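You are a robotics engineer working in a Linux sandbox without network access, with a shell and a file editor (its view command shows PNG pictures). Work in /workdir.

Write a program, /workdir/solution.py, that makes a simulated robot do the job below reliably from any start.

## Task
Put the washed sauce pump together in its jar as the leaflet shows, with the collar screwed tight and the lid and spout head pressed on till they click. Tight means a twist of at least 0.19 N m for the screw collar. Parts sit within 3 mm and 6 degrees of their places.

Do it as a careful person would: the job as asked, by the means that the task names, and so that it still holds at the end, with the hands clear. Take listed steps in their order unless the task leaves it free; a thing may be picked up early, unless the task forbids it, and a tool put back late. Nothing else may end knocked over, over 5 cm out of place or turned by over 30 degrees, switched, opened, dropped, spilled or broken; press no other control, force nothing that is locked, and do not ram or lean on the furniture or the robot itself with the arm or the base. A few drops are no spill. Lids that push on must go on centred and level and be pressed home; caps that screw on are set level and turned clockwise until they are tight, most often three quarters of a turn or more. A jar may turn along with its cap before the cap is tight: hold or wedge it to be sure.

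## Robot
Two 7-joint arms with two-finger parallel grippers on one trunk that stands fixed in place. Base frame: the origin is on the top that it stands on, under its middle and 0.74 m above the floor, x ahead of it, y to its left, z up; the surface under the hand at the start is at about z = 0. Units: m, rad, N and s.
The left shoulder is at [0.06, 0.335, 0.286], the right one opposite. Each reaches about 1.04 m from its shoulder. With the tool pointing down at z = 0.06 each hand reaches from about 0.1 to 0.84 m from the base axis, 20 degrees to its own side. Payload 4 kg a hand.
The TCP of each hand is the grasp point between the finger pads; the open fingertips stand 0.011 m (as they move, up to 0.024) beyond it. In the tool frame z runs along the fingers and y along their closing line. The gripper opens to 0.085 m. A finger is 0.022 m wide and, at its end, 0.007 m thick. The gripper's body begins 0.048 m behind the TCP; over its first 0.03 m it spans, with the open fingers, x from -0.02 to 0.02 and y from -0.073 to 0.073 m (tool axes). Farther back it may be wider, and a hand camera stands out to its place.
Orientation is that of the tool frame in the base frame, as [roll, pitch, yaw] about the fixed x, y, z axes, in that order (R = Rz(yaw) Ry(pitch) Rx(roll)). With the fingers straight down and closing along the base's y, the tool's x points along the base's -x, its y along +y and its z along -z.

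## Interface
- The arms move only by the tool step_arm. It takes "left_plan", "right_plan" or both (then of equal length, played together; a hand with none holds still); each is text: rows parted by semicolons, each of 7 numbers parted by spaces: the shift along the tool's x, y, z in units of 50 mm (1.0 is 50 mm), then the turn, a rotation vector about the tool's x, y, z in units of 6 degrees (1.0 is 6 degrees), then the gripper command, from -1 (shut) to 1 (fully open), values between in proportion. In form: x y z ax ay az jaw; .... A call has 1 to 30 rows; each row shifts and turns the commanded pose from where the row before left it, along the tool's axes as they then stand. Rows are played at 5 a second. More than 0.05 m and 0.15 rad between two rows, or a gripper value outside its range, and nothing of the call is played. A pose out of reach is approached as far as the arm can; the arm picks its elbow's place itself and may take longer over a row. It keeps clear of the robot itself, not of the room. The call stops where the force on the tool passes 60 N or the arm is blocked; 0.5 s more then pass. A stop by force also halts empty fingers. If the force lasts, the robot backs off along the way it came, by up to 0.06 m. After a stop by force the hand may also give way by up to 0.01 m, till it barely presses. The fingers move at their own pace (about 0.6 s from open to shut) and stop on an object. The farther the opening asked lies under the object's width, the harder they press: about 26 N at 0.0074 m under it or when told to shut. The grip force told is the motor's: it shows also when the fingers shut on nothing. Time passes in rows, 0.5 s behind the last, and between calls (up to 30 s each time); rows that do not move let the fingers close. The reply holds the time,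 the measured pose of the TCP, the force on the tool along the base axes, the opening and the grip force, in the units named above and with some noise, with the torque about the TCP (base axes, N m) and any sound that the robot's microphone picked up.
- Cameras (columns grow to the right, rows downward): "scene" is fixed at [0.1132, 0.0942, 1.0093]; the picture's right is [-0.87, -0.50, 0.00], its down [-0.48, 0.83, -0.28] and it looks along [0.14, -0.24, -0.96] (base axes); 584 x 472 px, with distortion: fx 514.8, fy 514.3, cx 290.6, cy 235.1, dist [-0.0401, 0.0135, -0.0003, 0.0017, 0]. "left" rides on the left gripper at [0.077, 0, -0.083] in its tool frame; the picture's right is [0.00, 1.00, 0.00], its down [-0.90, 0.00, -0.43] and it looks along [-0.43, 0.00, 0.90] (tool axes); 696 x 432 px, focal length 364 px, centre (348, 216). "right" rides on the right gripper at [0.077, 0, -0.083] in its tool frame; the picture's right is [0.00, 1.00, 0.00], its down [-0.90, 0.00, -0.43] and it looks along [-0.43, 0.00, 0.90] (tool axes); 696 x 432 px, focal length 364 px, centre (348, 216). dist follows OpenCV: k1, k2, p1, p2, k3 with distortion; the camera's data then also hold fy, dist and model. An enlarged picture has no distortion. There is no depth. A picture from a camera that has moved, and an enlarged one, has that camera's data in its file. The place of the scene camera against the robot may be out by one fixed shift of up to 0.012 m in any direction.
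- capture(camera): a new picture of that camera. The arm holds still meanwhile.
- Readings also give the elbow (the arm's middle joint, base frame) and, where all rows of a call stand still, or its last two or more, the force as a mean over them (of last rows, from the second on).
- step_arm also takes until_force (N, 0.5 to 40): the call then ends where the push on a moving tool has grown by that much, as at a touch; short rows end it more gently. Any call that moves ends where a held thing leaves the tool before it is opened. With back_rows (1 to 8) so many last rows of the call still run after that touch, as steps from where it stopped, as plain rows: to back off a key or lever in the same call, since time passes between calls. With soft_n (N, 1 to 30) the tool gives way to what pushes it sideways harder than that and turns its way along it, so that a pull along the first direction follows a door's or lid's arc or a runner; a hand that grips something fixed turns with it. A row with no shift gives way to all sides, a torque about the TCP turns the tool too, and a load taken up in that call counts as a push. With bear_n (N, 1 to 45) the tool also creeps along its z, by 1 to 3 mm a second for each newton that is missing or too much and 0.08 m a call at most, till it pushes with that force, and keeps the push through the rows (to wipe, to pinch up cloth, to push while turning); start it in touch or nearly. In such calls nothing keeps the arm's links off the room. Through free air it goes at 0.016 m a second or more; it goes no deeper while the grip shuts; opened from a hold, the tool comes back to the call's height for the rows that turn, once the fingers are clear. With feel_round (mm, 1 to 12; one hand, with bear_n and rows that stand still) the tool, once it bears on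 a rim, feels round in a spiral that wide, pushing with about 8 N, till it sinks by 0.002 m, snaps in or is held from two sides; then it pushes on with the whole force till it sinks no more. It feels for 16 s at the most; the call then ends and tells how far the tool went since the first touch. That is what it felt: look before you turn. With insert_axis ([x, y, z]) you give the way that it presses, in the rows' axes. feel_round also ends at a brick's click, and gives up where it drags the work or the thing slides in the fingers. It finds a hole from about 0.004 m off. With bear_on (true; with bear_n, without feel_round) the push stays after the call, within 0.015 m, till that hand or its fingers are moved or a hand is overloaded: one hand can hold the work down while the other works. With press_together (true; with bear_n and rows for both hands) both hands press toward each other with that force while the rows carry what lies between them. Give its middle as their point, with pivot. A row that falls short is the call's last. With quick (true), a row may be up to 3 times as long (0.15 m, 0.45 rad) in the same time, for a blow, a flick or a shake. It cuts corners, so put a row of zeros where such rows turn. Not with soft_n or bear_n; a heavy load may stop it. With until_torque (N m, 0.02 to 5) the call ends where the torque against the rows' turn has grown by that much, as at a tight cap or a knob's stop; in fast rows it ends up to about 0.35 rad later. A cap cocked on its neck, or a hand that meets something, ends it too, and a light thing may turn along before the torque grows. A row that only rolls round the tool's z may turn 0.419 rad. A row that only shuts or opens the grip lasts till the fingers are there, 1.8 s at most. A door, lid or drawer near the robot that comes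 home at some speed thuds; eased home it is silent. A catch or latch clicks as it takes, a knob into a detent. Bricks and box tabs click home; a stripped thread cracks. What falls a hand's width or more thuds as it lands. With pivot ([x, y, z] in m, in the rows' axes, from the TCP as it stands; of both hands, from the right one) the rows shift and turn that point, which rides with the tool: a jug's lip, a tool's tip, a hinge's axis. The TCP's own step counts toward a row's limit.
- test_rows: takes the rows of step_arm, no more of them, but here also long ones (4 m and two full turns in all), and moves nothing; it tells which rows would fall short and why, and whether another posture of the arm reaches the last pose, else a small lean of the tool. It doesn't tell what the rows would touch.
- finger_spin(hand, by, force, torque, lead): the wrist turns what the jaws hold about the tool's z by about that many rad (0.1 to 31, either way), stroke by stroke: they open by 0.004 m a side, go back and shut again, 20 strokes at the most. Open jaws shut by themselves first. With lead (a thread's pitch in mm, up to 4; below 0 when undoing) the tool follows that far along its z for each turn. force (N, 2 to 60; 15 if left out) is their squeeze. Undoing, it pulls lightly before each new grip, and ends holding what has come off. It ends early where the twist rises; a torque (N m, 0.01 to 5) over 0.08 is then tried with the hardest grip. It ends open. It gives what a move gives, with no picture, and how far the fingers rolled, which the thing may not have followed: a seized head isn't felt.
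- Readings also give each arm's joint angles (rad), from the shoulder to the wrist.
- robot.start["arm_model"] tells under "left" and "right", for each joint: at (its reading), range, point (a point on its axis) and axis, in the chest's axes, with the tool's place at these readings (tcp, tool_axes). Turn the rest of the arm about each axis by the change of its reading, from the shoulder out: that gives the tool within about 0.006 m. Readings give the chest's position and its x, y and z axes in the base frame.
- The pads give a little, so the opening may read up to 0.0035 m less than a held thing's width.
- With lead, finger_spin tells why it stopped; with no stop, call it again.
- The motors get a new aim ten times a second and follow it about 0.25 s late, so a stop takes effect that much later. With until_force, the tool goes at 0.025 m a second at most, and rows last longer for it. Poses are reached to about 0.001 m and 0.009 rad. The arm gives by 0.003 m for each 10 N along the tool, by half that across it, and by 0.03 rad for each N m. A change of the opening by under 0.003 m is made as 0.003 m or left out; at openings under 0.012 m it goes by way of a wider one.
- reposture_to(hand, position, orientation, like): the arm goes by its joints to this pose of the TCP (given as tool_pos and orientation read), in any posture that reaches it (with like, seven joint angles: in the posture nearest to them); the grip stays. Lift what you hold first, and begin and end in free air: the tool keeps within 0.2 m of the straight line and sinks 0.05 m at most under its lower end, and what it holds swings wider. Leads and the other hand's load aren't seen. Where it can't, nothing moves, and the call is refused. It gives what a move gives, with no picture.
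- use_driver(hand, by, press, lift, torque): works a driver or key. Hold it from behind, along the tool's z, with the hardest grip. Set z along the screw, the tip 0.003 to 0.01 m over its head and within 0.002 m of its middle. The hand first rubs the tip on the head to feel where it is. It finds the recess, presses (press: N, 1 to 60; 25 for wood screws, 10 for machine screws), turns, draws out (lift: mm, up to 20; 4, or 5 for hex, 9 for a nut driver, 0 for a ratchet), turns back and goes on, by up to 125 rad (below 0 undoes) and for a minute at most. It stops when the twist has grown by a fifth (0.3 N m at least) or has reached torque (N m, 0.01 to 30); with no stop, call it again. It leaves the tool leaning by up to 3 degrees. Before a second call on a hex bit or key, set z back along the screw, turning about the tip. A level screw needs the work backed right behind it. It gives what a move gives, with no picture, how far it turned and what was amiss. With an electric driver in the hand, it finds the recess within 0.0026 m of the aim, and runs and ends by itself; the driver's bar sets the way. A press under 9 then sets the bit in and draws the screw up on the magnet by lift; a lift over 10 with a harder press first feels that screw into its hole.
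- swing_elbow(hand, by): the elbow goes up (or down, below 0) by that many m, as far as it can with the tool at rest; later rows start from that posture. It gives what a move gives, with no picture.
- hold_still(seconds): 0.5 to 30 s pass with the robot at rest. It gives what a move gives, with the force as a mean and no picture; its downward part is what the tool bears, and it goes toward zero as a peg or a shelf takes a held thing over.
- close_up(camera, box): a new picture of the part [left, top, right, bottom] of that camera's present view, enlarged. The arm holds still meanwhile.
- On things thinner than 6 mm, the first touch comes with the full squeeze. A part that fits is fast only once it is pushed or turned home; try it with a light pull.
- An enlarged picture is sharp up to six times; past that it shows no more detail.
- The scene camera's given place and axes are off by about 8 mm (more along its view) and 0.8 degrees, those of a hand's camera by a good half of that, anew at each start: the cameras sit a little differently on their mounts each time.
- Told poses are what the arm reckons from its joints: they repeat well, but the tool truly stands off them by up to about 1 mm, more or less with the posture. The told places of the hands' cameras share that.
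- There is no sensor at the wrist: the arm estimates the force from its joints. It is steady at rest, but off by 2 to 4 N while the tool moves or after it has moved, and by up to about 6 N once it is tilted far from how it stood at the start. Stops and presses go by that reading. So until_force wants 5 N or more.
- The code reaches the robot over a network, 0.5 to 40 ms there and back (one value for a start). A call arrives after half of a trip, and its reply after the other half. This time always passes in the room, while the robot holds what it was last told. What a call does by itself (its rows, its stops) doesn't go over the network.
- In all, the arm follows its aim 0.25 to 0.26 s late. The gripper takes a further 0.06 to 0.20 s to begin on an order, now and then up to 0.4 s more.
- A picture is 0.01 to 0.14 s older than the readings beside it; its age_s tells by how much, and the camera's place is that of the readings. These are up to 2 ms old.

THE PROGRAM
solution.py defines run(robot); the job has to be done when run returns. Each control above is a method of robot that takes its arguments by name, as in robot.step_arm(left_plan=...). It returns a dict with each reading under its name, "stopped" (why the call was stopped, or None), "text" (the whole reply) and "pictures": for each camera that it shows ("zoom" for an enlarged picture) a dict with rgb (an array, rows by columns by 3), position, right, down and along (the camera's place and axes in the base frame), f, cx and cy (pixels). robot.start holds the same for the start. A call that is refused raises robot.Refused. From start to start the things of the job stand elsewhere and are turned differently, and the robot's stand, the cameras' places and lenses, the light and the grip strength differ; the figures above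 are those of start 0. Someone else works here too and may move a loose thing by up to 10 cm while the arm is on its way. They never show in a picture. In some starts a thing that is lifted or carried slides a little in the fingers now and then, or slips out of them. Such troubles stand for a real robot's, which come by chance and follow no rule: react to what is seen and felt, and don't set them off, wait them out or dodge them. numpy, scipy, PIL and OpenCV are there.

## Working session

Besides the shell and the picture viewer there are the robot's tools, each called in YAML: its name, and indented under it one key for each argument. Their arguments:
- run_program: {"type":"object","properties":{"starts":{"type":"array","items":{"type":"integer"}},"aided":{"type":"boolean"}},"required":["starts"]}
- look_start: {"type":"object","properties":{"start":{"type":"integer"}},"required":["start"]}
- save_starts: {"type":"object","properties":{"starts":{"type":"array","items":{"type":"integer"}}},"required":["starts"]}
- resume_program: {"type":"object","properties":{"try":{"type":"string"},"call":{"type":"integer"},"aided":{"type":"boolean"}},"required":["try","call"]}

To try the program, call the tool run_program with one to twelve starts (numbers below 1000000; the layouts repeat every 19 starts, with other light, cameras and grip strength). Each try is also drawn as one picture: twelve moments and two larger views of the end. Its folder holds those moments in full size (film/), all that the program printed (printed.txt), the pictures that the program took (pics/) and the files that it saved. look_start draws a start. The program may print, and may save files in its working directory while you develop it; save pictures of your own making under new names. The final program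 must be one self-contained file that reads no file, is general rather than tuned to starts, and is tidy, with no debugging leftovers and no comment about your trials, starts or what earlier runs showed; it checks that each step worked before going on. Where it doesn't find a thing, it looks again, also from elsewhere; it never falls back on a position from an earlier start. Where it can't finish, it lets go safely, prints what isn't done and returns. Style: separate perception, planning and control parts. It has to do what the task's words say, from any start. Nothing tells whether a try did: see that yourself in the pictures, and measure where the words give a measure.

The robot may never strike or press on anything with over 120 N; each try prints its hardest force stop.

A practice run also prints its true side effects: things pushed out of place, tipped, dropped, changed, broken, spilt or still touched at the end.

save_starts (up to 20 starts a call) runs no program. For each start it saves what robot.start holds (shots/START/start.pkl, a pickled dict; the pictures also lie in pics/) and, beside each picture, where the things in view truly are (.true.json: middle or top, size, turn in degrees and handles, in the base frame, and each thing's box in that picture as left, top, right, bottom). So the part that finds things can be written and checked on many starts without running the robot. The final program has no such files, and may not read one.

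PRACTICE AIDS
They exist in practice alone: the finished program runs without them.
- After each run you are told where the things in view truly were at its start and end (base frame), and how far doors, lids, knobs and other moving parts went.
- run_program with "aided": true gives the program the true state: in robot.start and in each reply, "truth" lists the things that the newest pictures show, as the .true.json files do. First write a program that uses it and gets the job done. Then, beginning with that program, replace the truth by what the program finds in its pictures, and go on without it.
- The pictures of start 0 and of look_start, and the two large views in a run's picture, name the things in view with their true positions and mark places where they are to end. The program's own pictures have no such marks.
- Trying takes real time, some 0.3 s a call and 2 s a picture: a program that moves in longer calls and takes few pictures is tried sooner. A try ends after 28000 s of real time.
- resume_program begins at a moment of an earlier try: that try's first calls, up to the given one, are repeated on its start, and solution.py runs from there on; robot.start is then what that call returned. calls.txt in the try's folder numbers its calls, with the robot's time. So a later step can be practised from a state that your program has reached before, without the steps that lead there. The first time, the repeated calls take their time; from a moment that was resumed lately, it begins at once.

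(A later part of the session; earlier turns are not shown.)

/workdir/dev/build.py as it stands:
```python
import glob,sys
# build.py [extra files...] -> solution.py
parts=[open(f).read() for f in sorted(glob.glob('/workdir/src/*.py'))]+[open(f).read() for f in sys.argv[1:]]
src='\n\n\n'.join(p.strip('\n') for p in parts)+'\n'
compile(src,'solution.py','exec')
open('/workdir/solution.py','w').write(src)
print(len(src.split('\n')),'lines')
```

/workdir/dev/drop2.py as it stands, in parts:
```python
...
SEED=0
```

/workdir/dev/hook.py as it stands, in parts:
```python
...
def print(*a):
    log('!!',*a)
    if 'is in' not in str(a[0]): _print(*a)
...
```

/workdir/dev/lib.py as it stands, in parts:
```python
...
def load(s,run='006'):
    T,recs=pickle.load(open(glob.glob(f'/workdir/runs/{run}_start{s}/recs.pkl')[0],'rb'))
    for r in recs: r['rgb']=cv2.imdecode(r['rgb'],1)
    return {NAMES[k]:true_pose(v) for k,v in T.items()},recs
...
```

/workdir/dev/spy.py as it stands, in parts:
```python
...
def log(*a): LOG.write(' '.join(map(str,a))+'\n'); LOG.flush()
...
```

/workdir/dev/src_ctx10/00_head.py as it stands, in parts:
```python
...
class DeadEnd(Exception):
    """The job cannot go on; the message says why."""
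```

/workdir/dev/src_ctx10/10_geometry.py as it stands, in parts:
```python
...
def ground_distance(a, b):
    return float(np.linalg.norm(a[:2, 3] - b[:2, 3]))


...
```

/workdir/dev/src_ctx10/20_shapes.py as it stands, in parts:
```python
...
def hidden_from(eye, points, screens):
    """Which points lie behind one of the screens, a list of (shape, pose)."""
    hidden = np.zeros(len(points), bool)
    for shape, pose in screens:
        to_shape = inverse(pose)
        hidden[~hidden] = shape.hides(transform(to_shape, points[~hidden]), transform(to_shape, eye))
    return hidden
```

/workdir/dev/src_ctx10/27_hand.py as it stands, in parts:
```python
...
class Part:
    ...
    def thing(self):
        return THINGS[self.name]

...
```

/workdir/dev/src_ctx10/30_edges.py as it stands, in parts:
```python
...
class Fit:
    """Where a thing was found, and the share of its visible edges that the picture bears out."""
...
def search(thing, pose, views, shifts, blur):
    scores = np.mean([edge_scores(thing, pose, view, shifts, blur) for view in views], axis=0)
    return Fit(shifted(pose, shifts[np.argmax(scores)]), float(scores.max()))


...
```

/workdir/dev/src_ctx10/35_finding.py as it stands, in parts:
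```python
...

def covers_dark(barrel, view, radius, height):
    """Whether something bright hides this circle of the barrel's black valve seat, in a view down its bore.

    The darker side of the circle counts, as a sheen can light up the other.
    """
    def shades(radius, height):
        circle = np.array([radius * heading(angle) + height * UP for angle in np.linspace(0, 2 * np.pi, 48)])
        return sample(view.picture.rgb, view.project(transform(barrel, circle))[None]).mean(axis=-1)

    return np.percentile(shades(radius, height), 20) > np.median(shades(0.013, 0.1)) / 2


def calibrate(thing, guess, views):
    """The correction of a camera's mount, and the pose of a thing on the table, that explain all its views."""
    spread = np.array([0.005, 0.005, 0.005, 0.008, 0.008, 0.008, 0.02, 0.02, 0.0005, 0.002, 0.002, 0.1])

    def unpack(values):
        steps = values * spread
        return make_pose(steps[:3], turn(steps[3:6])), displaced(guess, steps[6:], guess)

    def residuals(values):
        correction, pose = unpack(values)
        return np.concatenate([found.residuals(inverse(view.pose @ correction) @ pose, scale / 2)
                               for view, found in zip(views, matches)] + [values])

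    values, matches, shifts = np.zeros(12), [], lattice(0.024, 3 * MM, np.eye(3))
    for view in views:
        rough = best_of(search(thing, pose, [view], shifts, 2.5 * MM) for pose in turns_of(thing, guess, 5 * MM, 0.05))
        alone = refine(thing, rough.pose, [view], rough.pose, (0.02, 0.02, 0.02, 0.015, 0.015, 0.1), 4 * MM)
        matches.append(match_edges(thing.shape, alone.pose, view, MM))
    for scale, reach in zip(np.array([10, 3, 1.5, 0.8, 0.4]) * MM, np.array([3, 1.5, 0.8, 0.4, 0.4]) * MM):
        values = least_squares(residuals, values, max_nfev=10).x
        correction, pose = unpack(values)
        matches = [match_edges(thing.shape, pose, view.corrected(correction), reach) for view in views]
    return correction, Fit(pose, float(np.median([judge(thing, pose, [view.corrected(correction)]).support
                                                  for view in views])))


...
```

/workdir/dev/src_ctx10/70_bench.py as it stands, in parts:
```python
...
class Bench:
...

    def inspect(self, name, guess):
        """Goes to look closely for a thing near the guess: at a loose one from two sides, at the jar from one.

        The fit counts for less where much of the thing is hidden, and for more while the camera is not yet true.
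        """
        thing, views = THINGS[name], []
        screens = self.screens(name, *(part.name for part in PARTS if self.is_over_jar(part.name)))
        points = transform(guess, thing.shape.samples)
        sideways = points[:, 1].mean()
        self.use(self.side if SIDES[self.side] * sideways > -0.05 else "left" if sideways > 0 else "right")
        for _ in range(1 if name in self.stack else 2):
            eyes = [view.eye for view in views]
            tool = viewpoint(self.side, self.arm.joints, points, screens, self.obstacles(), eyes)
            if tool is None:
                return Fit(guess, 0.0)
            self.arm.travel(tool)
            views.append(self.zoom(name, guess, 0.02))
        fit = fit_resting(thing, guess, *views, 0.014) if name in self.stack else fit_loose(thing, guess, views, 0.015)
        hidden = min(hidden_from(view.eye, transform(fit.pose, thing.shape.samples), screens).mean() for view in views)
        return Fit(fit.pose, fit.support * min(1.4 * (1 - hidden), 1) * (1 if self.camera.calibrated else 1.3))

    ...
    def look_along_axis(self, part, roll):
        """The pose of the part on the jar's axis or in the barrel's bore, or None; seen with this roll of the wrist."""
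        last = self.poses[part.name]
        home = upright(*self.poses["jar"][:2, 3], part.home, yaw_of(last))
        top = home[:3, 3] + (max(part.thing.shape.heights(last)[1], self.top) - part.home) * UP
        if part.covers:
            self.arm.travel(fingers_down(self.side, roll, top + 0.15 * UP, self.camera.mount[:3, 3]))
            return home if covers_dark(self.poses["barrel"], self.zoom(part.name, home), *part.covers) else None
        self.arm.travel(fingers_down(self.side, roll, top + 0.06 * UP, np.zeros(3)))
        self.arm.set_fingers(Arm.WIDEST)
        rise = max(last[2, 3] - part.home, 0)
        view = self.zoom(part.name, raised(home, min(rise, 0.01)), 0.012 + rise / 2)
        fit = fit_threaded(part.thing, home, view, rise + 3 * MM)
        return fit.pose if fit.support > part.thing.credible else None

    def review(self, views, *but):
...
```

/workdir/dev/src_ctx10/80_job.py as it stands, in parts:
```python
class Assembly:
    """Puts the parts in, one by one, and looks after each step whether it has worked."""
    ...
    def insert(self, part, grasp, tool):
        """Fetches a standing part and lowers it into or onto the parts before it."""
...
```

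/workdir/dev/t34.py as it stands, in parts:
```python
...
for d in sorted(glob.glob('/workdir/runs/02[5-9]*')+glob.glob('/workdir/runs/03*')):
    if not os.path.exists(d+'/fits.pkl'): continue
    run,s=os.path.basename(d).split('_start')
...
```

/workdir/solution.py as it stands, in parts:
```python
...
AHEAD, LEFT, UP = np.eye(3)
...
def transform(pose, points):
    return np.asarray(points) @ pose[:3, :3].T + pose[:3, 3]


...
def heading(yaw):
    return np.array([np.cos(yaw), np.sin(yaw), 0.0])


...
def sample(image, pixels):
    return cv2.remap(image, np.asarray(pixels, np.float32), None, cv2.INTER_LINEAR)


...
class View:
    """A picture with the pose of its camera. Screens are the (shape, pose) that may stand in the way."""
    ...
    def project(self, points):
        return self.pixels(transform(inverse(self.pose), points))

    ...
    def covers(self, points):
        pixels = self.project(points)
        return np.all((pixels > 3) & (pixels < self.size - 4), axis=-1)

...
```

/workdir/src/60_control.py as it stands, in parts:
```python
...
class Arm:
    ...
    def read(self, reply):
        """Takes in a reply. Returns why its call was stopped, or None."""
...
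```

```bash
cd /workdir; python3 - <<'EOF'
import glob,re,collections
import numpy as np
T=collections.defaultdict(lambda:[[],[]])
for f in sorted(glob.glob('runs/0[3-5]*/log.txt')):
    for l in open(f):
        m=re.search(r'F fit_threaded (\w+) pic (\d+) sup ([\d.]+) .* err (\S+) (\S+) (\S+) tilt',l)
        if m:
            e=np.array([float(x) for x in m.groups()[3:]])
            T[m[1]][int(np.linalg.norm(e)>6)].append((float(m[3]),f.split('/')[1],m[2]))
for n,(a,b) in T.items():
    a.sort(); b.sort(reverse=True)
    print(n,'true n',len(a),[x[0] for x in a[:6]],'med',a[len(a)//2][0],'| false n',len(b),b[:6])
EOF
sed -n '/^class Part/,$p' src/27_hand.py; grep -n "class Part" -A45 src/*.py | head -70; grep -n "def judge" -A32 src/30_edges.py; grep -n "def coloured" -B22 -A22 src/30_edges.py
```

```text
lid true n 47 [0.43, 0.63, 0.66, 0.67, 0.68, 0.7] med 0.74 | false n 6 [(0.48, '036_start68', '150'), (0.44, '035_start68', '150'), (0.43, '035_start63', '147'), (0.4, '035_start68', '159'), (0.25, '035_start67', '147'), (0.11, '035_start67', '156')]
barrel true n 40 [0.84, 0.84, 0.84, 0.84, 0.85, 0.85] med 0.87 | false n 2 [(0.64, '052_start82', '194'), (0.6, '052_start81', '194')]
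plunger true n 39 [0.72, 0.72, 0.73, 0.73, 0.73, 0.73] med 0.78 | false n 13 [(0.44, '052_start82', '813'), (0.26, '046_start76', '373'), (0.2, '046_start76', '380'), (0.13, '052_start81', '356'), (0.09, '052_start82', '764'), (0.09, '052_start81', '617')]
bush true n 38 [0.74, 0.75, 0.76, 0.78, 0.78, 0.78] med 0.83 | false n 4 [(0.01, '052_start83', '351'), (0.0, '052_start83', '358'), (0.0, '052_start78', '463'), (0.0, '052_start78', '456')]
collar true n 40 [0.55, 0.56, 0.58, 0.59, 0.59, 0.6] med 0.67 | false n 3 [(0.28, '046_start75', '465'), (0.11, '052_start83', '442'), (0.1, '052_start83', '449')]
ring true n 37 [0.82, 0.82, 0.82, 0.83, 0.83, 0.83] med 0.88 | false n 6 [(0.0, '052_start83', '558'), (0.0, '052_start83', '551'), (0.0, '052_start79', '477'), (0.0, '052_start79', '470'), (0.0, '035_start65', '465'), (0.0, '035_start65', '458')]
spout true n 77 [0.55, 0.58, 0.59, 0.6, 0.6, 0.6] med 0.69 | false n 6 [(0.02, '035_start67', '785'), (0.0, '052_start80', '708'), (0.0, '052_start80', '701'), (0.0, '052_start78', '720'), (0.0, '052_start78', '713'), (0.0, '035_start67', '778')]
class Part:
    """How one part goes in, and how it is held."""
    name: str
    host: str                   # the thing whose top it is aimed at
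    seat: float                 # the height at which it comes to rest there
    width: float                # its width where the fingers hold it when it stands
    hold: float                 # how far over its bottom the fingertips are then
    waist: float = 0.0          # its width where they hold it after a fall
    places: tuple = ()          # the places along its axis that have this width, the best first
    press: float = None         # the opening with which the fingertips can press on its top
    snaps: bool = False         # whether it goes home with a click
    hides_host: bool = False    # whether it hides its host from the camera of the hand that holds it
    thread: float = 0.0         # how far it is screwed down from its seat
    covers: tuple = None        # for a polished part that sinks into the barrel: a circle there that it then hides

    @property
    def thing(self):
        return THINGS[self.name]

    @property
    def home(self):
        return self.seat - self.thread

    @property
    def may_drop(self):
        """How high over the table it may be let go. A slender part would topple."""
        width, _, height = np.ptp(self.thing.shape.surface, axis=0)
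        return 0.015 if height < width else MM


PARTS = (
    Part("lid", "jar", 0.092, 0.0444, 0.018, waist=0.0444, places=(0.026,), press=0.032, snaps=True,
         hides_host=True),
    Part("barrel", "lid", 0.014, 0.042, 0.108, waist=0.032, places=(0.075, 0.055, 0.092, 0.035), press=0.028),
    Part("ball", "barrel", 0.020, 0.018, 0.002, covers=(0.0065, 0.02)),
    Part("spring", "barrel", 0.040, 0.024, 0.043, waist=0.024, places=(0.036, 0.022), covers=(0.0113, 0.026)),
    Part("plunger", "barrel", 0.098, 0.012, 0.078, waist=0.012, places=(0.062, 0.045, 0.08), press=0.0),
    Part("bush", "plunger", 0.128, 0.0408, 0.005, waist=0.0408, places=(0.012,), press=0.018),
    Part("collar", "lid", 0.123, 0.056, 0.020, waist=0.056, places=(0.018,), press=0.032, thread=0.009),
    Part("ring", "plunger", 0.150, 0.0278, 0.003, waist=0.0278, places=(0.008,), press=0.015),
    Part("spout", "plunger", 0.180, 0.038, 0.012, waist=0.038, places=(0.008, 0.002), press=0.0, snaps=True,
         hides_host=True),
)
src/27_hand.py:30:class Part:
src/27_hand.py-31-    """How one part goes in, and how it is held."""
src/27_hand.py-32-    name: str
src/27_hand.py-33-    host: str                   # the thing whose top it is aimed at
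src/27_hand.py-34-    seat: float                 # the height at which it comes to rest there
src/27_hand.py-35-    width: float                # its width where the fingers hold it when it stands
src/27_hand.py-36-    hold: float                 # how far over its bottom the fingertips are then
src/27_hand.py-37-    waist: float = 0.0          # its width where they hold it after a fall
src/27_hand.py-38-    places: tuple = ()          # the places along its axis that have this width, the best first
src/27_hand.py-39-    press: float = None         # the opening with which the fingertips can press on its top
src/27_hand.py-40-    snaps: bool = False         # whether it goes home with a click
src/27_hand.py-41-    hides_host: bool = False    # whether it hides its host from the camera of the hand that holds it
src/27_hand.py-42-    thread: float = 0.0         # how far it is screwed down from its seat
src/27_hand.py-43-    covers: tuple = None        # for a polished part that sinks into the barrel: a circle there that it then hides
src/27_hand.py-44-
src/27_hand.py-45-    @property
src/27_hand.py-46-    def thing(self):
src/27_hand.py-47-        return THINGS[self.name]
src/27_hand.py-48-
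src/27_hand.py-49-    @property
src/27_hand.py-50-    def home(self):
src/27_hand.py-51-        return self.seat - self.thread
src/27_hand.py-52-
src/27_hand.py-53-    @property
src/27_hand.py-54-    def may_drop(self):
src/27_hand.py-55-        """How high over the table it may be let go. A slender part would topple."""
src/27_hand.py-56-        width, _, height = np.ptp(self.thing.shape.surface, axis=0)
src/27_hand.py-57-        return 0.015 if height < width else MM
src/27_hand.py-58-
src/27_hand.py-59-
src/27_hand.py-60-PARTS = (
src/27_hand.py-61-    Part("lid", "jar", 0.092, 0.0444, 0.018, waist=0.0444, places=(0.026,), press=0.032, snaps=True,
src/27_hand.py-62-         hides_host=True),
src/27_hand.py-63-    Part("barrel", "lid", 0.014, 0.042, 0.108, waist=0.032, places=(0.075, 0.055, 0.092, 0.035), press=0.028),
src/27_hand.py-64-    Part("ball", "barrel", 0.020, 0.018, 0.002, covers=(0.0065, 0.02)),
src/27_hand.py-65-    Part("spring", "barrel", 0.040, 0.024, 0.043, waist=0.024, places=(0.036, 0.022), covers=(0.0113, 0.026)),
src/27_hand.py-66-    Part("plunger", "barrel", 0.098, 0.012, 0.078, waist=0.012, places=(0.062, 0.045, 0.08), press=0.0),
src/27_hand.py-67-    Part("bush", "plunger", 0.128, 0.0408, 0.005, waist=0.0408, places=(0.012,), press=0.018),
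src/27_hand.py-68-    Part("collar", "lid", 0.123, 0.056, 0.020, waist=0.056, places=(0.018,), press=0.032, thread=0.009),
src/27_hand.py-69-    Part("ring", "plunger", 0.150, 0.0278, 0.003, waist=0.0278, places=(0.008,), press=0.015),
src/27_hand.py-70-    Part("spout", "plunger", 0.180, 0.038, 0.012, waist=0.038, places=(0.008, 0.002), press=0.0, snaps=True,
src/27_hand.py-71-         hides_host=True),
src/27_hand.py-72-)
182:def judge(thing, pose, views):
183-    """How well the views bear out that the thing is at the pose."""
184-    surface, merits, colours = transform(pose, thing.shape.surface), [], []
185-    for view in views:
186-        tolerance = max(0.4 * MM, thing.shape.radius / 100, 1.2 * view.pixel_size(thing.middle(pose)))
187-        found, shown = match_edges(thing.shape, pose, view, tolerance), surface[view.shows(surface)]
188-        if len(found.points) >= 15 and len(shown):
189-            merits.extend(found.weights * (np.abs(found.misses(inverse(view.pose) @ pose)) < tolerance))
190-            colours.extend(sample(view.picture.coloured(thing.colour), view.project(shown[:, None])) > 0)
191-    return Fit(pose, float(np.mean(merits) * min(np.mean(colours) / thing.share, 1)) if merits else 0.0)
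192-
193-
194-def refine(thing, pose, views, frame, spread, reach):
195-    """Moves the thing onto edges within reach. Spread tells how free each shift and turn in the frame is."""
196-    def unpack(values):
197-        nudges = [make_pose((x, y, 0)) for x, y in SLACK * values[6:].reshape(-1, 2)]
198-        return displaced(pose, values[:6] * spread, frame), [views[0], *map(View.corrected, views[1:], nudges)]
199-
200-    def residuals(values):
201-        moved, nudged = unpack(values)
202-        return np.concatenate([found.residuals(inverse(view.pose) @ moved, scale / 2)
203-                               for view, found in zip(nudged, matches)] + [values])
204-
205-    values = np.zeros(4 + 2 * len(views))
206-    for scale in np.geomspace(reach, max(reach / 8, 0.3 * MM), 4):
207-        moved, nudged = unpack(values)
208-        matches = [match_edges(thing.shape, moved, view, scale) for view in nudged]
209-        values = least_squares(residuals, values, max_nfev=8).x
210-    return judge(thing, *unpack(values))
211-
212-
213-def edge_scores(thing, pose, view, shifts, blur):
214-    """For each shifted copy of the pose, a rough score of its edges that forgives errors of blur metres."""
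26-    def tint(self):
27-        """Red against blue and green against both, whatever the brightness, measured from the table's tint."""
28-        red, green, blue = cv2.split(np.log(cv2.GaussianBlur(self.rgb.astype(np.float32), (0, 0), 1.0) + 8))
29-        return cv2.merge([red - blue, green - (red + blue) / 2]) - np.float32(self.table_tint)
30-
31-    @lru_cache(8)
32-    def gradients(self):
33-        """The products xx, xy and yy of the gradient, as multiples of the picture's grain."""
34-        image = cv2.GaussianBlur(np.log(self.rgb.astype(np.float32) + 25), (0, 0), 0.9)
35-        gx, gy = (cv2.Scharr(image, cv2.CV_32F, *order, scale=1 / 32) for order in ((1, 0), (0, 1)))
36-        xx, xy, yy = (sum(cv2.split(product)) for product in (gx * gx, gx * gy, gy * gy))
37-        scale = np.float32(self.shown / np.clip(np.median((xx + yy)[::3, ::3]), 0.003 ** 2, 0.012 ** 2))
38-        return cv2.merge([xx * scale, xy * scale, yy * scale])
39-
40-    @lru_cache(14)
41-    def directions(self, blur):
42-        """The edges' directions, as doubled angles, spread over blur pixels."""
43-        xx, xy, yy = cv2.split(self.gradients())
44-        total = xx + yy + EDGE_LEVEL ** 2
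45-        return cv2.GaussianBlur(cv2.merge([(xx - yy) / total, 2 * xy / total]), (0, 0), blur)
46-
47-    @lru_cache(16)
48:    def coloured(self, colour):
49-        """1 where the picture has this colour and -1 where it has another."""
50-        return np.where(cv2.inRange(self.tint(), *COLOURS[colour]), 1, -1).astype(np.float32) * self.shown
51-
52-
53-class View:
54-    """A picture with the pose of its camera. Screens are the (shape, pose) that may stand in the way."""
55-
56-    def __init__(self, shot, pose, table_tint=0.0):
57-        self.picture, self.pose, self.screens = Picture(shot["rgb"], table_tint), pose, []
58-        self.focal = float(shot["f"])
59-        self.centre = np.array([shot["cx"], shot["cy"]]) - 0.5
60-        self.size = np.array(self.picture.rgb.shape[1::-1])
61-
62-    @property
63-    def eye(self):
64-        return self.pose[:3, 3]
65-
66-    def behind(self, screens):
67-        """The same view with these screens."""
68-        view = copy(self)
69-        view.screens = list(screens)
70-        return view
```

```bash
cd /workdir; python3 - <<'EOF'
import pickle,glob,sys
sys.path.insert(0,'.')
from PIL import Image
import os,re
ims=[]
for s in (81,82,79,78):
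    d=f'runs/052_start{s}'
    l=[x for x in open(d+'/log.txt') if 'fit_threaded barrel' in x]
    print(s,[x[:80] for x in l])
    z=sorted(glob.glob(d+'/pics/*_zoom.png'),key=lambda p:int(os.path.basename(p).split('_')[0]))
    print(len(z),[os.path.basename(p) for p in z[:3]])
EOF
ls dev; sed -n 1,40p dev/show.py | head -30; for s in 83 84; do echo "#### $s"; tac runs/052_start$s/log.txt | awk '{print} /TEST DROP/{exit}' | tac | grep -v " hold \| repo " | cut -c1-190 | head -40; done
```

```text
81 ['   F fit_threaded barrel pic 194 sup 0.60 d -0.5 -1.3 -0.5 err -152.3 -29.3 55.5']
206 ['011_zoom.png', '015_zoom.png', '019_zoom.png']
82 ['   F fit_threaded barrel pic 194 sup 0.64 d -0.9 -0.5 -1.1 err -17.9 35.6 -93.1 ']
201 ['011_zoom.png', '015_zoom.png', '019_zoom.png']
79 ['   F fit_threaded barrel pic 212 sup 0.87 d 0.3 0.6 -0.1 err 0.0 0.2 -0.1 tilt 0']
97 ['013_zoom.png', '018_zoom.png', '023_zoom.png']
78 ['   F fit_threaded barrel pic 309 sup 0.85 d 0.4 -0.1 0.1 err 0.3 0.9 0.1 tilt 0.']
128 ['011_zoom.png', '016_zoom.png', '021_zoom.png']
ba.py
build.py
cal.pkl
cases.pkl
drop.py
drop2.py
dropset.py
e1.py
e10.py
e11.py
e2.py
e3.py
e4.py
e5.py
e6.py
e7.py
e8.py
e9.py
explib.py
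fallen.py
hook.py
kin0.py
lib.py
mont.py
ov.py
pic.py
pop.py
probe_state.py
prof.py
show.py
slide.py
solution_v1.py
solution_v2.py
solution_v3.py
spy.py
src_ctx10
src_ctx5
src_ctx6
src_ctx8
src_ctx9a
stats.py
t1.py
t10.py
t11.py
t12.py
t13.py
t14.py
t15.py
t16.py
t17.py
t18.py
t19.py
t2.py
t20.py
t21.py
t22.py
t23.py
t24.py
t25.py
t26.py
t27.py
t28.py
t29.py
t3.py
t30.py
t31.py
t32.py
t33.py
t34.py
t35.py
t36.py
t4.py
t5.py
t6.py
t7.py
t8.py
t9.py
import sys,re,glob
# show.py run start [section-regex] [line-regex]
f=glob.glob(f'/workdir/runs/*{sys.argv[1]}_start{sys.argv[2]}/log.txt')[0]
sec=sys.argv[3] if len(sys.argv)>3 else '.'; pat=sys.argv[4] if len(sys.argv)>4 else '.'
on=sec=='.'
for l in open(f):
    if l.startswith('=='): on=bool(re.search(sec,l))
    l=re.sub(r"(left|right) joints allow a turn about the tool's z of: \[[^\]]*\]( \| )?",'',l.rstrip())
    l=re.sub(r"stopped in row \d+ \((left|right) hand\): the force on the tool changed by as much as was asked;[^|]*",'touch ',l)
    if on and (re.search(pat,l) or l.startswith('==')): print(l[:330])
#### 83
!! TEST DROP ring 36 40
  540 step r t1098.9 p 354.9 -179.4 272.6 F 0.5 -0.4 -1.2 Tz 0.070 w 27.6 g 34  ring:355 -180 253 y145 t0  
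      ** shifted ring [0.355, -0.18, 0.253] 145.0 -> [0.279, -0.509, 0.017] -86.0 72 tool [0.298, -0.0488, 0.2726]
  541 step r t1102.0 p 298.0 -48.8 272.6 F -0.6 -0.4 -0.7 Tz 0.060 w 39.5 g 0  ring:279 -509 17 y-86 t72  heard: thud
      ** shifted ring [0.279, -0.509, 0.017] -86.0 -> [0.072, -0.746, 0.014] 30.0 90 tool [0.298, -0.0488, 0.2726]
  542 step r t1103.9 p 298.0 -48.8 272.6 F -0.7 -0.1 -0.5 Tz 0.000 w 0.0 g 28  ring:72 -746 14 y30 t90  
!! ring: it is not between the fingers
      ** shifted ring [0.072, -0.746, 0.014] 30.0 -> [0.075, -0.745, 0.014] 30.0 90 tool [0.298, -0.0488, 0.2726]
  543 step r t1105.8 p 298.0 -48.8 272.6 F -0.6 -0.1 -0.5 Tz 0.000 w 47.7 g 0  ring:75 -745 14 y30 t90  
  544 step r t1106.7 p 297.9 -48.7 320.2 F -1.4 0.6 -2.5 Tz -0.030 w 47.7 g 0  ring:75 -745 14 y30 t90  
   F fit_resting lid pic 547 sup 0.84 d 0.2 -0.2 -0.2 err -0.2 0.2 -0.2 tilt 0.0/0 dyaw 0.2 cpu 0.5
  549 step r t1112.6 p 298.5 -49.1 320.7 F -2.0 1.3 -1.4 Tz 0.110 w 85.1 g 0  ring:75 -745 14 y30 t90  
   F fit_threaded ring pic 551 sup 0.00 d 2.0 -1.7 -0.9 err 225.9 694.5 143.1 tilt 2.4/90 cpu 0.5
   F fit_resting lid pic 554 sup 0.83 d -0.0 0.1 -0.1 err -0.2 0.2 -0.1 tilt 0.0/0 dyaw 0.2 cpu 0.5
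  556 step r t1123.2 p 298.6 -49.3 320.8 F -1.4 0.8 -0.6 Tz 0.170 w 85.1 g 0  ring:75 -745 14 y30 t90  
   F fit_threaded ring pic 558 sup 0.00 d 1.4 -1.0 22.6 err 225.2 695.2 166.6 tilt 1.3/90 cpu 0.5
   F fit_loose ring pic 564 sup 0.00 d -16.0 -16.0 -0.0 err 207.6 680.0 -6.0 tilt 0.0/90 cpu 1.3
   F scan ring views 1  cpu 0.1
   F scan ring views 1  cpu 0.1
   F scan ring views 8  cpu 0.8
   F scan ring views 8  cpu 0.7
   F scan ring views 16  cpu 1.6
   F scan ring views 16  cpu 1.4
   F scan ring views 16  cpu 1.7
   F scan ring views 16  cpu 1.4
!! Stopped: the ring is nowhere to be seen. Not put in: ring, spout.
== end real 937 cpu 148
#### 84
!! TEST DROP spring 26 36
  313 step r t641.9 p 292.0 -228.5 252.8 F 0.7 -0.7 -0.4 Tz 0.000 w 24.8 g 34  spring:293 -228 215 y154 t0  
      ** shifted spring [0.293, -0.228, 0.215] 154.0 -> [0.172, -0.119, 0.013] -7.0 90 tool [0.2837, -0.0433, 0.2531]
  314 step r t645.0 p 283.7 -43.3 253.1 F 1.7 -1.5 -0.5 Tz 0.130 w 35.6 g 0  spring:172 -119 13 y-7 t90  heard: thud
      ** shifted spring [0.172, -0.119, 0.013] -7.0 -> [-0.07, -0.094, -0.016] -8.0 100 tool [0.2845, -0.0437, 0.2533]
  315 step r t647.0 p 284.5 -43.7 253.3 F 2.0 -1.0 0.1 Tz -0.010 w 0.0 g 27  spring:-70 -94 -16 y-8 t100  
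!! spring: it is not between the fingers
      ** shifted spring [-0.07, -0.094, -0.016] -8.0 -> [-0.317, -0.068, -0.727] -157.0 90 tool [0.2845, -0.0437, 0.2533]
  316 step r t648.9 p 284.5 -43.7 253.3 F 1.9 -1.0 -0.2 Tz 0.040 w 43.9 g 0  spring:-317 -68 -727 y-157 t90  heard: thud, thud, thud
      ** shifted spring [-0.317, -0.068, -0.727] -157.0 -> [-0.347, -0.08, -0.727] 23.0 90 tool [0.2835, -0.044, 0.3201]
  317 step r t650.0 p 283.5 -44.0 320.1 F 1.5 0.2 -2.1 Tz -0.020 w 43.9 g 0  spring:-347 -80 -727 y23 t90  
   F fit_resting lid pic 320 sup 0.77 d -0.2 -0.1 -0.7 err -0.0 -0.5 -0.7 tilt 0.1/0 dyaw 0.0 cpu 0.5
   F fit_loose spring pic 326 sup 0.00 d -15.7 -15.7 -0.0 err 616.6 21.2 756.0 tilt 0.0/90 cpu 1.6
   F scan spring views 1  cpu 0.1
   F scan spring views 1 0.13 err 635.6 111.8 844.9 tilt 87.3/90 ; 0.12 err 615.0 122.4 845.0 tilt 90.3/90 cpu 2.1
   F scan spring views 8 0.13 err 564.8 464.3 756.0 tilt 0.0/90 ; 0.10 err 400.6 -347.0 756.0 tilt 0.1/90 cpu 6.0
   F scan spring views 8 0.17 err 671.4 76.4 844.9 tilt 89.0/90 ; 0.11 err 597.4 87.1 845.0 tilt 88.3/90 cpu 9.1
   F scan spring views 16 0.15 err 1098.1 226.8 739.0 tilt 89.9/90 ; 0.11 err 1082.2 -162.1 738.9 tilt 90.4/90 cpu 22.5
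   F scan spring views 16 0.17 err 681.6 81.3 844.9 tilt 89.5/90 ; 0.16 err 674.7 70.9 845.0 tilt 89.6/90 cpu 10.0
   F scan spring views 16 0.14 err 1097.8 231.9 738.9 tilt 90.0/90 ; 0.13 err 1081.2 -159.8 738.9 tilt 90.1/90 cpu 26.8
   F scan spring views 16 0.17 err 673.8 70.5 845.0 tilt 90.3/90 ; 0.11 err 601.4 45.7 845.1 tilt 90.1/90 cpu 11.4
!! Stopped: the spring is nowhere to be seen. Not put in: spring, plunger, bush, collar, ring, spout.
== end real 789 cpu 184
```

```bash
cd /workdir; export OMP_NUM_THREADS=1; sed -n 1,60p dev/explib.py | cut -c1-220; grep -n "COLOURS" -A8 src/30_edges.py | head -14; grep -h "fit_threaded barrel" runs/0[34]*/log.txt | awk '{print $7}' | sort | uniq -c
```

```text
import numpy as np, cv2, time, pickle
from scipy.spatial.transform import Rotation as Rot
np.set_printoptions(precision=4, suppress=True, linewidth=200)
D = np.diag([-1.,1,-1])
def ori(yaw, pitch=0.):
    return Rot.from_euler('z',yaw).as_matrix()@Rot.from_euler('y',-pitch).as_matrix()@D
LOG=open('log.txt','w')
def log(*a):
    print(*a,file=LOG,flush=True)
class Arm:
    def __init__(s, robot, h):
        s.robot=robot; s.h=h; s.take(robot.start); s.sync(); s.jaw=1.
    def take(s,r):
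        s.r=r
        s.p=np.array(r[s.h+'_tool_pos']); s.R=Rot.from_euler('xyz', r[s.h+'_orientation']).as_matrix()
        s.f=np.array(r[s.h+'_force']); s.t=np.array(r[s.h+'_ft_torque']); s.q=np.array(r[s.h+'_joint angles']); s.w=r[s.h+'_opening']; s.g=r[s.h+'_grasp_force']
        return r
    def sync(s): s.cp=s.p.copy(); s.cR=s.R.copy()
    def rows(s,p1,R1,jaw,step=0.04,still=0):
        p0,R0=s.cp,s.cR
        rv = Rot.from_matrix(R0.T@R1).as_rotvec()
        n = int(max(1,np.ceil(np.linalg.norm(p1-p0)/step), np.ceil(np.linalg.norm(rv)/0.13)))
        out=[]; R=R0
        for i in range(n):
            d = R.T@(p1-p0)/n/0.05
            a = rv/n/np.radians(6)
            out.append(' '.join('%.5f'%v for v in [*d,*a,jaw]))
            R = R@Rot.from_rotvec(rv/n).as_matrix()
        out+=['0 0 0 0 0 0 %.4f'%jaw]*still
        return '; '.join(out)
    def go(s,p=None,R=None,jaw=None,step=0.04,still=0,tag='',**kw):
        p=s.cp if p is None else np.array(p,float); R=s.cR if R is None else R
        if jaw is not None: s.jaw=jaw
        t0=time.time()
        r=s.take(s.robot.step_arm(**{s.h+'_plan':s.rows(p,R,s.jaw,step,still)},**kw))
        s.cp,s.cR=p.copy(),R.copy()
        s.show(tag,t0)
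        if r['stopped'] or kw: s.sync()
        return r
    def show(s,tag,t0):
        r=s.r
        extra=[l for l in r['text'].split('\n') if not l.startswith(('left_','right_','chest','time','left joints','right joints'))]
        log(tag,s.h,'t',r['time'],'p',s.p,'err mm',np.round((s.p-s.cp)*1e3,1),'mrad',np.round(Rot.from_matrix(s.R@s.cR.T).as_rotvec()*1e3),'F',s.f,'T',s.t,'w',s.w,s.g,'rt %.1f'%(time.time()-t0),r['stopped'] or '',extra o
    def repo(s,p,R,like=None):
        t0=time.time()
        kw={} if like is None else dict(like=list(map(float,like)))
        s.take(s.robot.reposture_to(hand=s.h,position=list(map(float,p)),orientation=list(map(float,Rot.from_matrix(R).as_euler('xyz'))),**kw))
        s.cp,s.cR=np.array(p,float),R.copy(); s.show('repo',t0); log('   q',s.q)
    def hold(s,t=0.5):
        t0=time.time(); s.take(s.robot.hold_still(seconds=t)); s.show('hold',t0)
    def cam(s):
        pos=s.p+s.R@np.array([0.077,0,-0.083]); a=0.4458
        return dict(position=pos,right=s.R[:,1],down=s.R@np.array([-np.cos(a),0,-np.sin(a)]),along=s.R@np.array([-np.sin(a),0,np.cos(a)]),f=s.robot.start['pictures'][s.h]['f'],cx=348,cy=216)
    def zoom(s,P,rad):
        u,v,d=proj(s.cam(),P); k=rad*s.cam()['f']/d
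        t0=time.time()
        r=s.robot.close_up(camera=s.h,box=[int(u-k),int(v-k),int(u+k),int(v+k)])
        log('zoom',r['text'],'rt %.1f'%(time.time()-t0))
        return r
def proj(pic,P):
8:COLOURS = dict(         # least and greatest tint, measured from that of the table
9-    grey=((-0.8, -0.12), (-0.15, 0.12)), plain=((-0.8, -0.12), (0.3, 0.12)),
10-    blue=((-9, -9), (-0.7, 9)), yellow=((0, 0.15), (9, 9)), red=((0, -9), (9, -0.15)))
11-
12-
13-def sample(image, pixels):
14-    return cv2.remap(image, np.asarray(pixels, np.float32), None, cv2.INTER_LINEAR)
15-
16-
--
50:        return np.where(cv2.inRange(self.tint(), *COLOURS[colour]), 1, -1).astype(np.float32) * self.shown
51-
52-
53-class View:
      3 0.84
      1 0.85
      7 0.86
      5 0.87
      7 0.88
      6 0.89
      5 0.90
```

```bash
cd /workdir; export OMP_NUM_THREADS=1; cat > dev/t37.py <<'EOF'
import sys,glob,pickle,os,json,re
sys.path.insert(0,'/workdir'); os.system('cd /workdir; python3 dev/build.py >/dev/null')
from solution import *
from PIL import Image
ims=[]
for d in sorted(glob.glob('/workdir/runs/0[3-5]*_start*')):
    if not os.path.exists(d+'/fits.pkl'): continue
    try: recs=pickle.load(open(d+'/fits.pkl','rb'))
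    except Exception as e: continue
    zooms=sorted(glob.glob(d+'/pics/*_zoom.png'),key=lambda p:int(os.path.basename(p).split('_')[0]))
    fs=[json.load(open(z[:-4]+'.json')) for z in zooms]
    for r in recs:
        if r['kind']=='fit_threaded' and r['name']=='barrel':
            c=[(np.linalg.norm(np.subtract(j['position'],r['pose'][:3,3]))+abs(j['f']-r['f'])/1000+abs(j['cx']-r['c'][0])/1000+abs(j['cy']-r['c'][1])/1000,z) for j,z in zip(fs,zooms)]
            if not c or min(c)[0]>0.02: continue
            z=min(c)[1]; rgb=np.array(Image.open(z).convert('RGB'))
            v=View(dict(rgb=rgb,f=r['f'],cx=r['c'][0],cy=r['c'][1]),r['pose'],r['tt'])
            pose=r['fit'][0]
            def sh(radius,height):
                circle=np.array([radius*heading(a)+height*UP for a in np.linspace(0,2*np.pi,48)])
                p=transform(pose,circle); ok=v.covers(p)
                return sample(v.picture.rgb,v.project(p)[None]).mean(axis=-1)[0],ok.mean()
            a,oa=sh(.018,.122); b,ob=sh(.036,.092)
            print(os.path.basename(d),f"sup {r['fit'][1]:.2f} flange {np.median(a):.0f} ({np.percentile(a,20):.0f}) lid {np.median(b):.0f} ratio {np.median(a)/np.median(b):.2f} cover {oa:.2f} {ob:.2f}")
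            if '052' in d and len(ims)<6: ims.append(cv2.resize(rgb,(464,288)))
Image.fromarray(np.vstack([np.hstack(ims[:3]),np.hstack(ims[3:6])])).save('/tmp/barrels.png')
EOF
python3 dev/t37.py
```

```text
030_start44 sup 0.89 flange 211 (209) lid 51 ratio 4.14 cover 1.00 0.73
030_start56 sup 0.88 flange 166 (149) lid 40 ratio 4.15 cover 1.00 0.75
030_start57 sup 0.87 flange 207 (195) lid 58 ratio 3.58 cover 1.00 0.73
030_start58 sup 0.87 flange 190 (187) lid 44 ratio 4.36 cover 1.00 0.75
030_start60 sup 0.86 flange 187 (181) lid 49 ratio 3.84 cover 1.00 0.73
031_start52 sup 0.88 flange 186 (180) lid 48 ratio 3.86 cover 1.00 0.73
031_start55 sup 0.90 flange 161 (150) lid 40 ratio 3.98 cover 1.00 0.77
031_start56 sup 0.88 flange 160 (144) lid 38 ratio 4.26 cover 1.00 0.73
031_start57 sup 0.88 flange 205 (193) lid 57 ratio 3.59 cover 1.00 0.73
031_start61 sup 0.88 flange 154 (152) lid 37 ratio 4.18 cover 1.00 0.73
031_start62 sup 0.85 flange 144 (141) lid 37 ratio 3.87 cover 1.00 0.75
034_start111 sup 0.89 flange 175 (163) lid 56 ratio 3.12 cover 1.00 0.71
034_start112 sup 0.86 flange 189 (184) lid 50 ratio 3.75 cover 1.00 0.75
034_start114 sup 0.86 flange 167 (162) lid 46 ratio 3.61 cover 1.00 0.73
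035_start63 sup 0.87 flange 195 (192) lid 47 ratio 4.14 cover 1.00 0.71
035_start64 sup 0.86 flange 157 (148) lid 37 ratio 4.23 cover 1.00 0.73
035_start65 sup 0.84 flange 184 (171) lid 60 ratio 3.06 cover 1.00 1.00
035_start66 sup 0.86 flange 186 (177) lid 49 ratio 3.83 cover 1.00 0.73
035_start67 sup 0.90 flange 149 (141) lid 60 ratio 2.46 cover 1.00 0.75
035_start68 sup 0.89 flange 200 (193) lid 45 ratio 4.45 cover 1.00 0.71
036_start63 sup 0.87 flange 208 (205) lid 50 ratio 4.14 cover 1.00 0.73
036_start64 sup 0.84 flange 179 (167) lid 45 ratio 4.01 cover 1.00 0.73
036_start66 sup 0.86 flange 191 (182) lid 46 ratio 4.11 cover 1.00 0.73
036_start68 sup 0.89 flange 199 (195) lid 47 ratio 4.20 cover 1.00 0.71
044_start69 sup 0.90 flange 187 (170) lid 55 ratio 3.40 cover 1.00 0.75
044_start70 sup 0.90 flange 202 (191) lid 52 ratio 3.86 cover 1.00 0.73
044_start71 sup 0.89 flange 185 (177) lid 50 ratio 3.67 cover 1.00 0.73
044_start72 sup 0.87 flange 186 (182) lid 47 ratio 3.94 cover 1.00 0.77
044_start73 sup 0.86 flange 218 (200) lid 83 ratio 2.64 cover 1.00 1.00
044_start74 sup 0.88 flange 197 (192) lid 53 ratio 3.73 cover 1.00 0.73
046_start69 sup 0.90 flange 192 (182) lid 49 ratio 3.91 cover 1.00 0.77
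046_start75 sup 0.84 flange 175 (164) lid 45 ratio 3.90 cover 1.00 0.75
046_start76 sup 0.89 flange 178 (169) lid 46 ratio 3.90 cover 1.00 0.77
046_start77 sup 0.88 flange 179 (178) lid 40 ratio 4.43 cover 1.00 0.75
052_start78 sup 0.85 flange 147 (141) lid 35 ratio 4.16 cover 1.00 0.75
052_start79 sup 0.87 flange 205 (197) lid 55 ratio 3.73 cover 1.00 0.75
052_start80 sup 0.86 flange 156 (153) lid 36 ratio 4.40 cover 1.00 0.73
052_start81 sup 0.60 flange 80 (49) lid 88 ratio 0.92 cover 1.00 1.00
052_start82 sup 0.64 flange 66 (43) lid 93 ratio 0.71 cover 1.00 1.00
052_start83 sup 0.85 flange 198 (183) lid 52 ratio 3.81 cover 1.00 0.73
052_start84 sup 0.88 flange 176 (166) lid 41 ratio 4.32 cover 1.00 0.71
052_start86 sup 0.84 flange 123 (116) lid 41 ratio 3.00 cover 1.00 0.75
```

View /tmp/barrels.png

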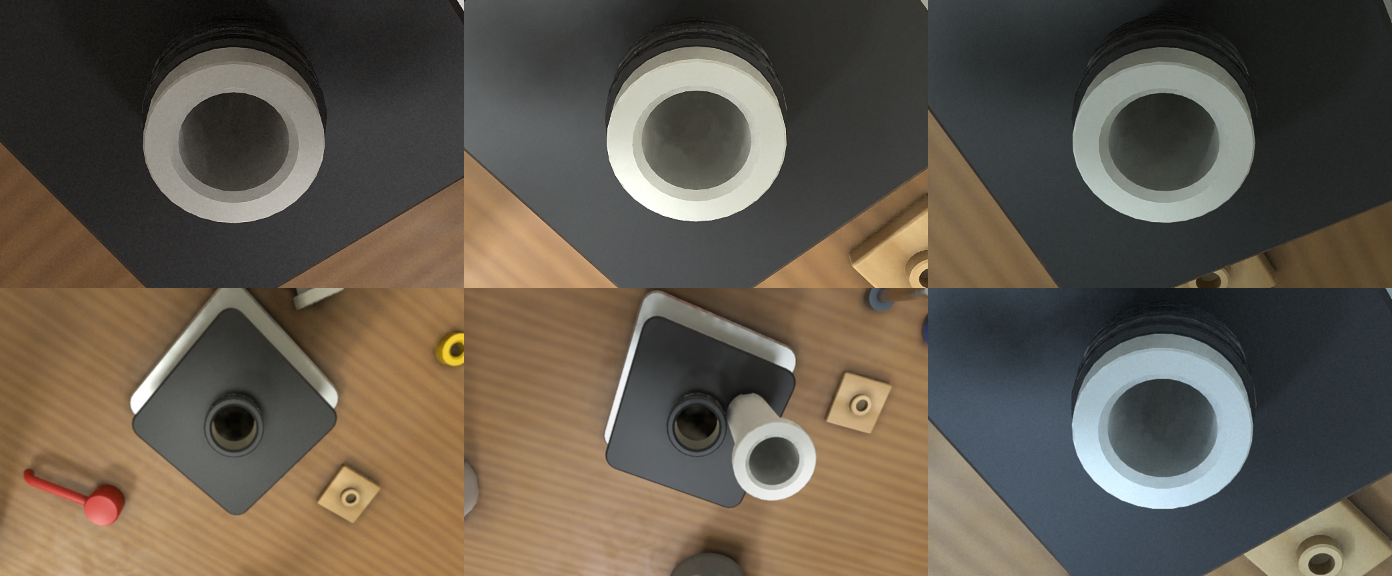

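```bash
cd /workdir; python3 - <<'EOF'
p='src/35_finding.py'; s=open(p).read()
old=s[s.index("def covers_dark("):s.index("def calibrate(")]
new='''def shades(pose, view, radius, height):
    """How bright the view shows a circle round the pose's axis."""
    circle = np.array([radius * heading(angle) + height * UP for angle in np.linspace(0, 2 * np.pi, 48)])
    return sample(view.picture.rgb, view.project(transform(pose, circle))[None]).mean(axis=-1)


def covers_dark(barrel, view, radius, height):
    """Whether something bright hides this circle of the barrel's black valve seat, in a view down its bore.

    The darker side of the circle counts, as a sheen can light up the other.
    """
    return np.percentile(shades(barrel, view, radius, height), 20) > np.median(shades(barrel, view, 0.013, 0.1)) / 2


def is_bare_neck(barrel, lid, view):
    """Whether what is taken for the barrel's white flange is just the lid's black neck, which has its outline."""
    return (ground_distance(barrel, lid) < 0.01
            and np.median(shades(barrel, view, 0.018, 0.122)) < 1.6 * np.median(shades(lid, view, 0.036, 0.014)))


'''
s=s.replace(old,new); open(p,'w').write(s)
p='src/70_bench.py'; s=open(p).read()
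s=s.replace('''        hidden = min(hidden_from(view.eye, transform(fit.pose''','''        if self.is_lookalike(name, fit.pose, views[-1]):
            return Fit(guess, 0.0)
        hidden = min(hidden_from(view.eye, transform(fit.pose''')
s=s.replace('''        return fit.pose if fit.support > part.thing.credible else None
''','''        seen = fit.support > part.thing.credible and not self.is_lookalike(part.name, fit.pose, view)
        return fit.pose if seen else None
''')
s=s.replace('''    def inspect(self, name, guess):''','''    def is_lookalike(self, name, pose, view):
        return name == "barrel" and is_bare_neck(pose, self.poses["lid"], view)

    def inspect(self, name, guess):''')
open(p,'w').write(s)
EOF
diff dev/src_ctx10/70_bench.py src/70_bench.py; grep -n "def ground_distance" -A3 src/10_geometry.py; grep -n "bench.locate(\|self.locate(" src/*.py
```

```text
102a103,105
>     def is_lookalike(self, name, pose, view):
>         return name == "barrel" and is_bare_neck(pose, self.poses["lid"], view)
> 
120a124,125
>         if self.is_lookalike(name, fit.pose, views[-1]):
>             return Fit(guess, 0.0)
186c191,192
<         return fit.pose if fit.support > part.thing.credible else None
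---
>         seen = fit.support > part.thing.credible and not self.is_lookalike(part.name, fit.pose, view)
>         return fit.pose if seen else None
67:def ground_distance(a, b):
68-    return float(np.linalg.norm(a[:2, 3] - b[:2, 3]))
69-
70-
src/70_bench.py:163:        self.locate("lid" if "lid" in self.stack else "jar")
src/70_bench.py:213:        self.locate("jar")
src/70_bench.py:233:            self.locate("jar")
src/80_job.py:48:            bench.locate(part.name)
src/80_job.py:76:                bench.locate(mover.name)
```

```bash
cd /workdir; cat > dev/dropset.py <<'EOF'
DROP=dict(lid=0,barrel=1,ball=0,spring=0,plunger=0,bush=0,collar=0,ring=0,spout=0); SEED=5
_inst2=Assembly.install
def _short(self,part):
    if part.name=='ball': raise DeadEnd('test ends')
    return _inst2(self,part)
Assembly.install=_short; Assembly.PATIENCE=1100
EOF
python3 dev/build.py dev/spy.py dev/hook.py dev/drop2.py dev/dropset.py
```

```text
2210 lines
```

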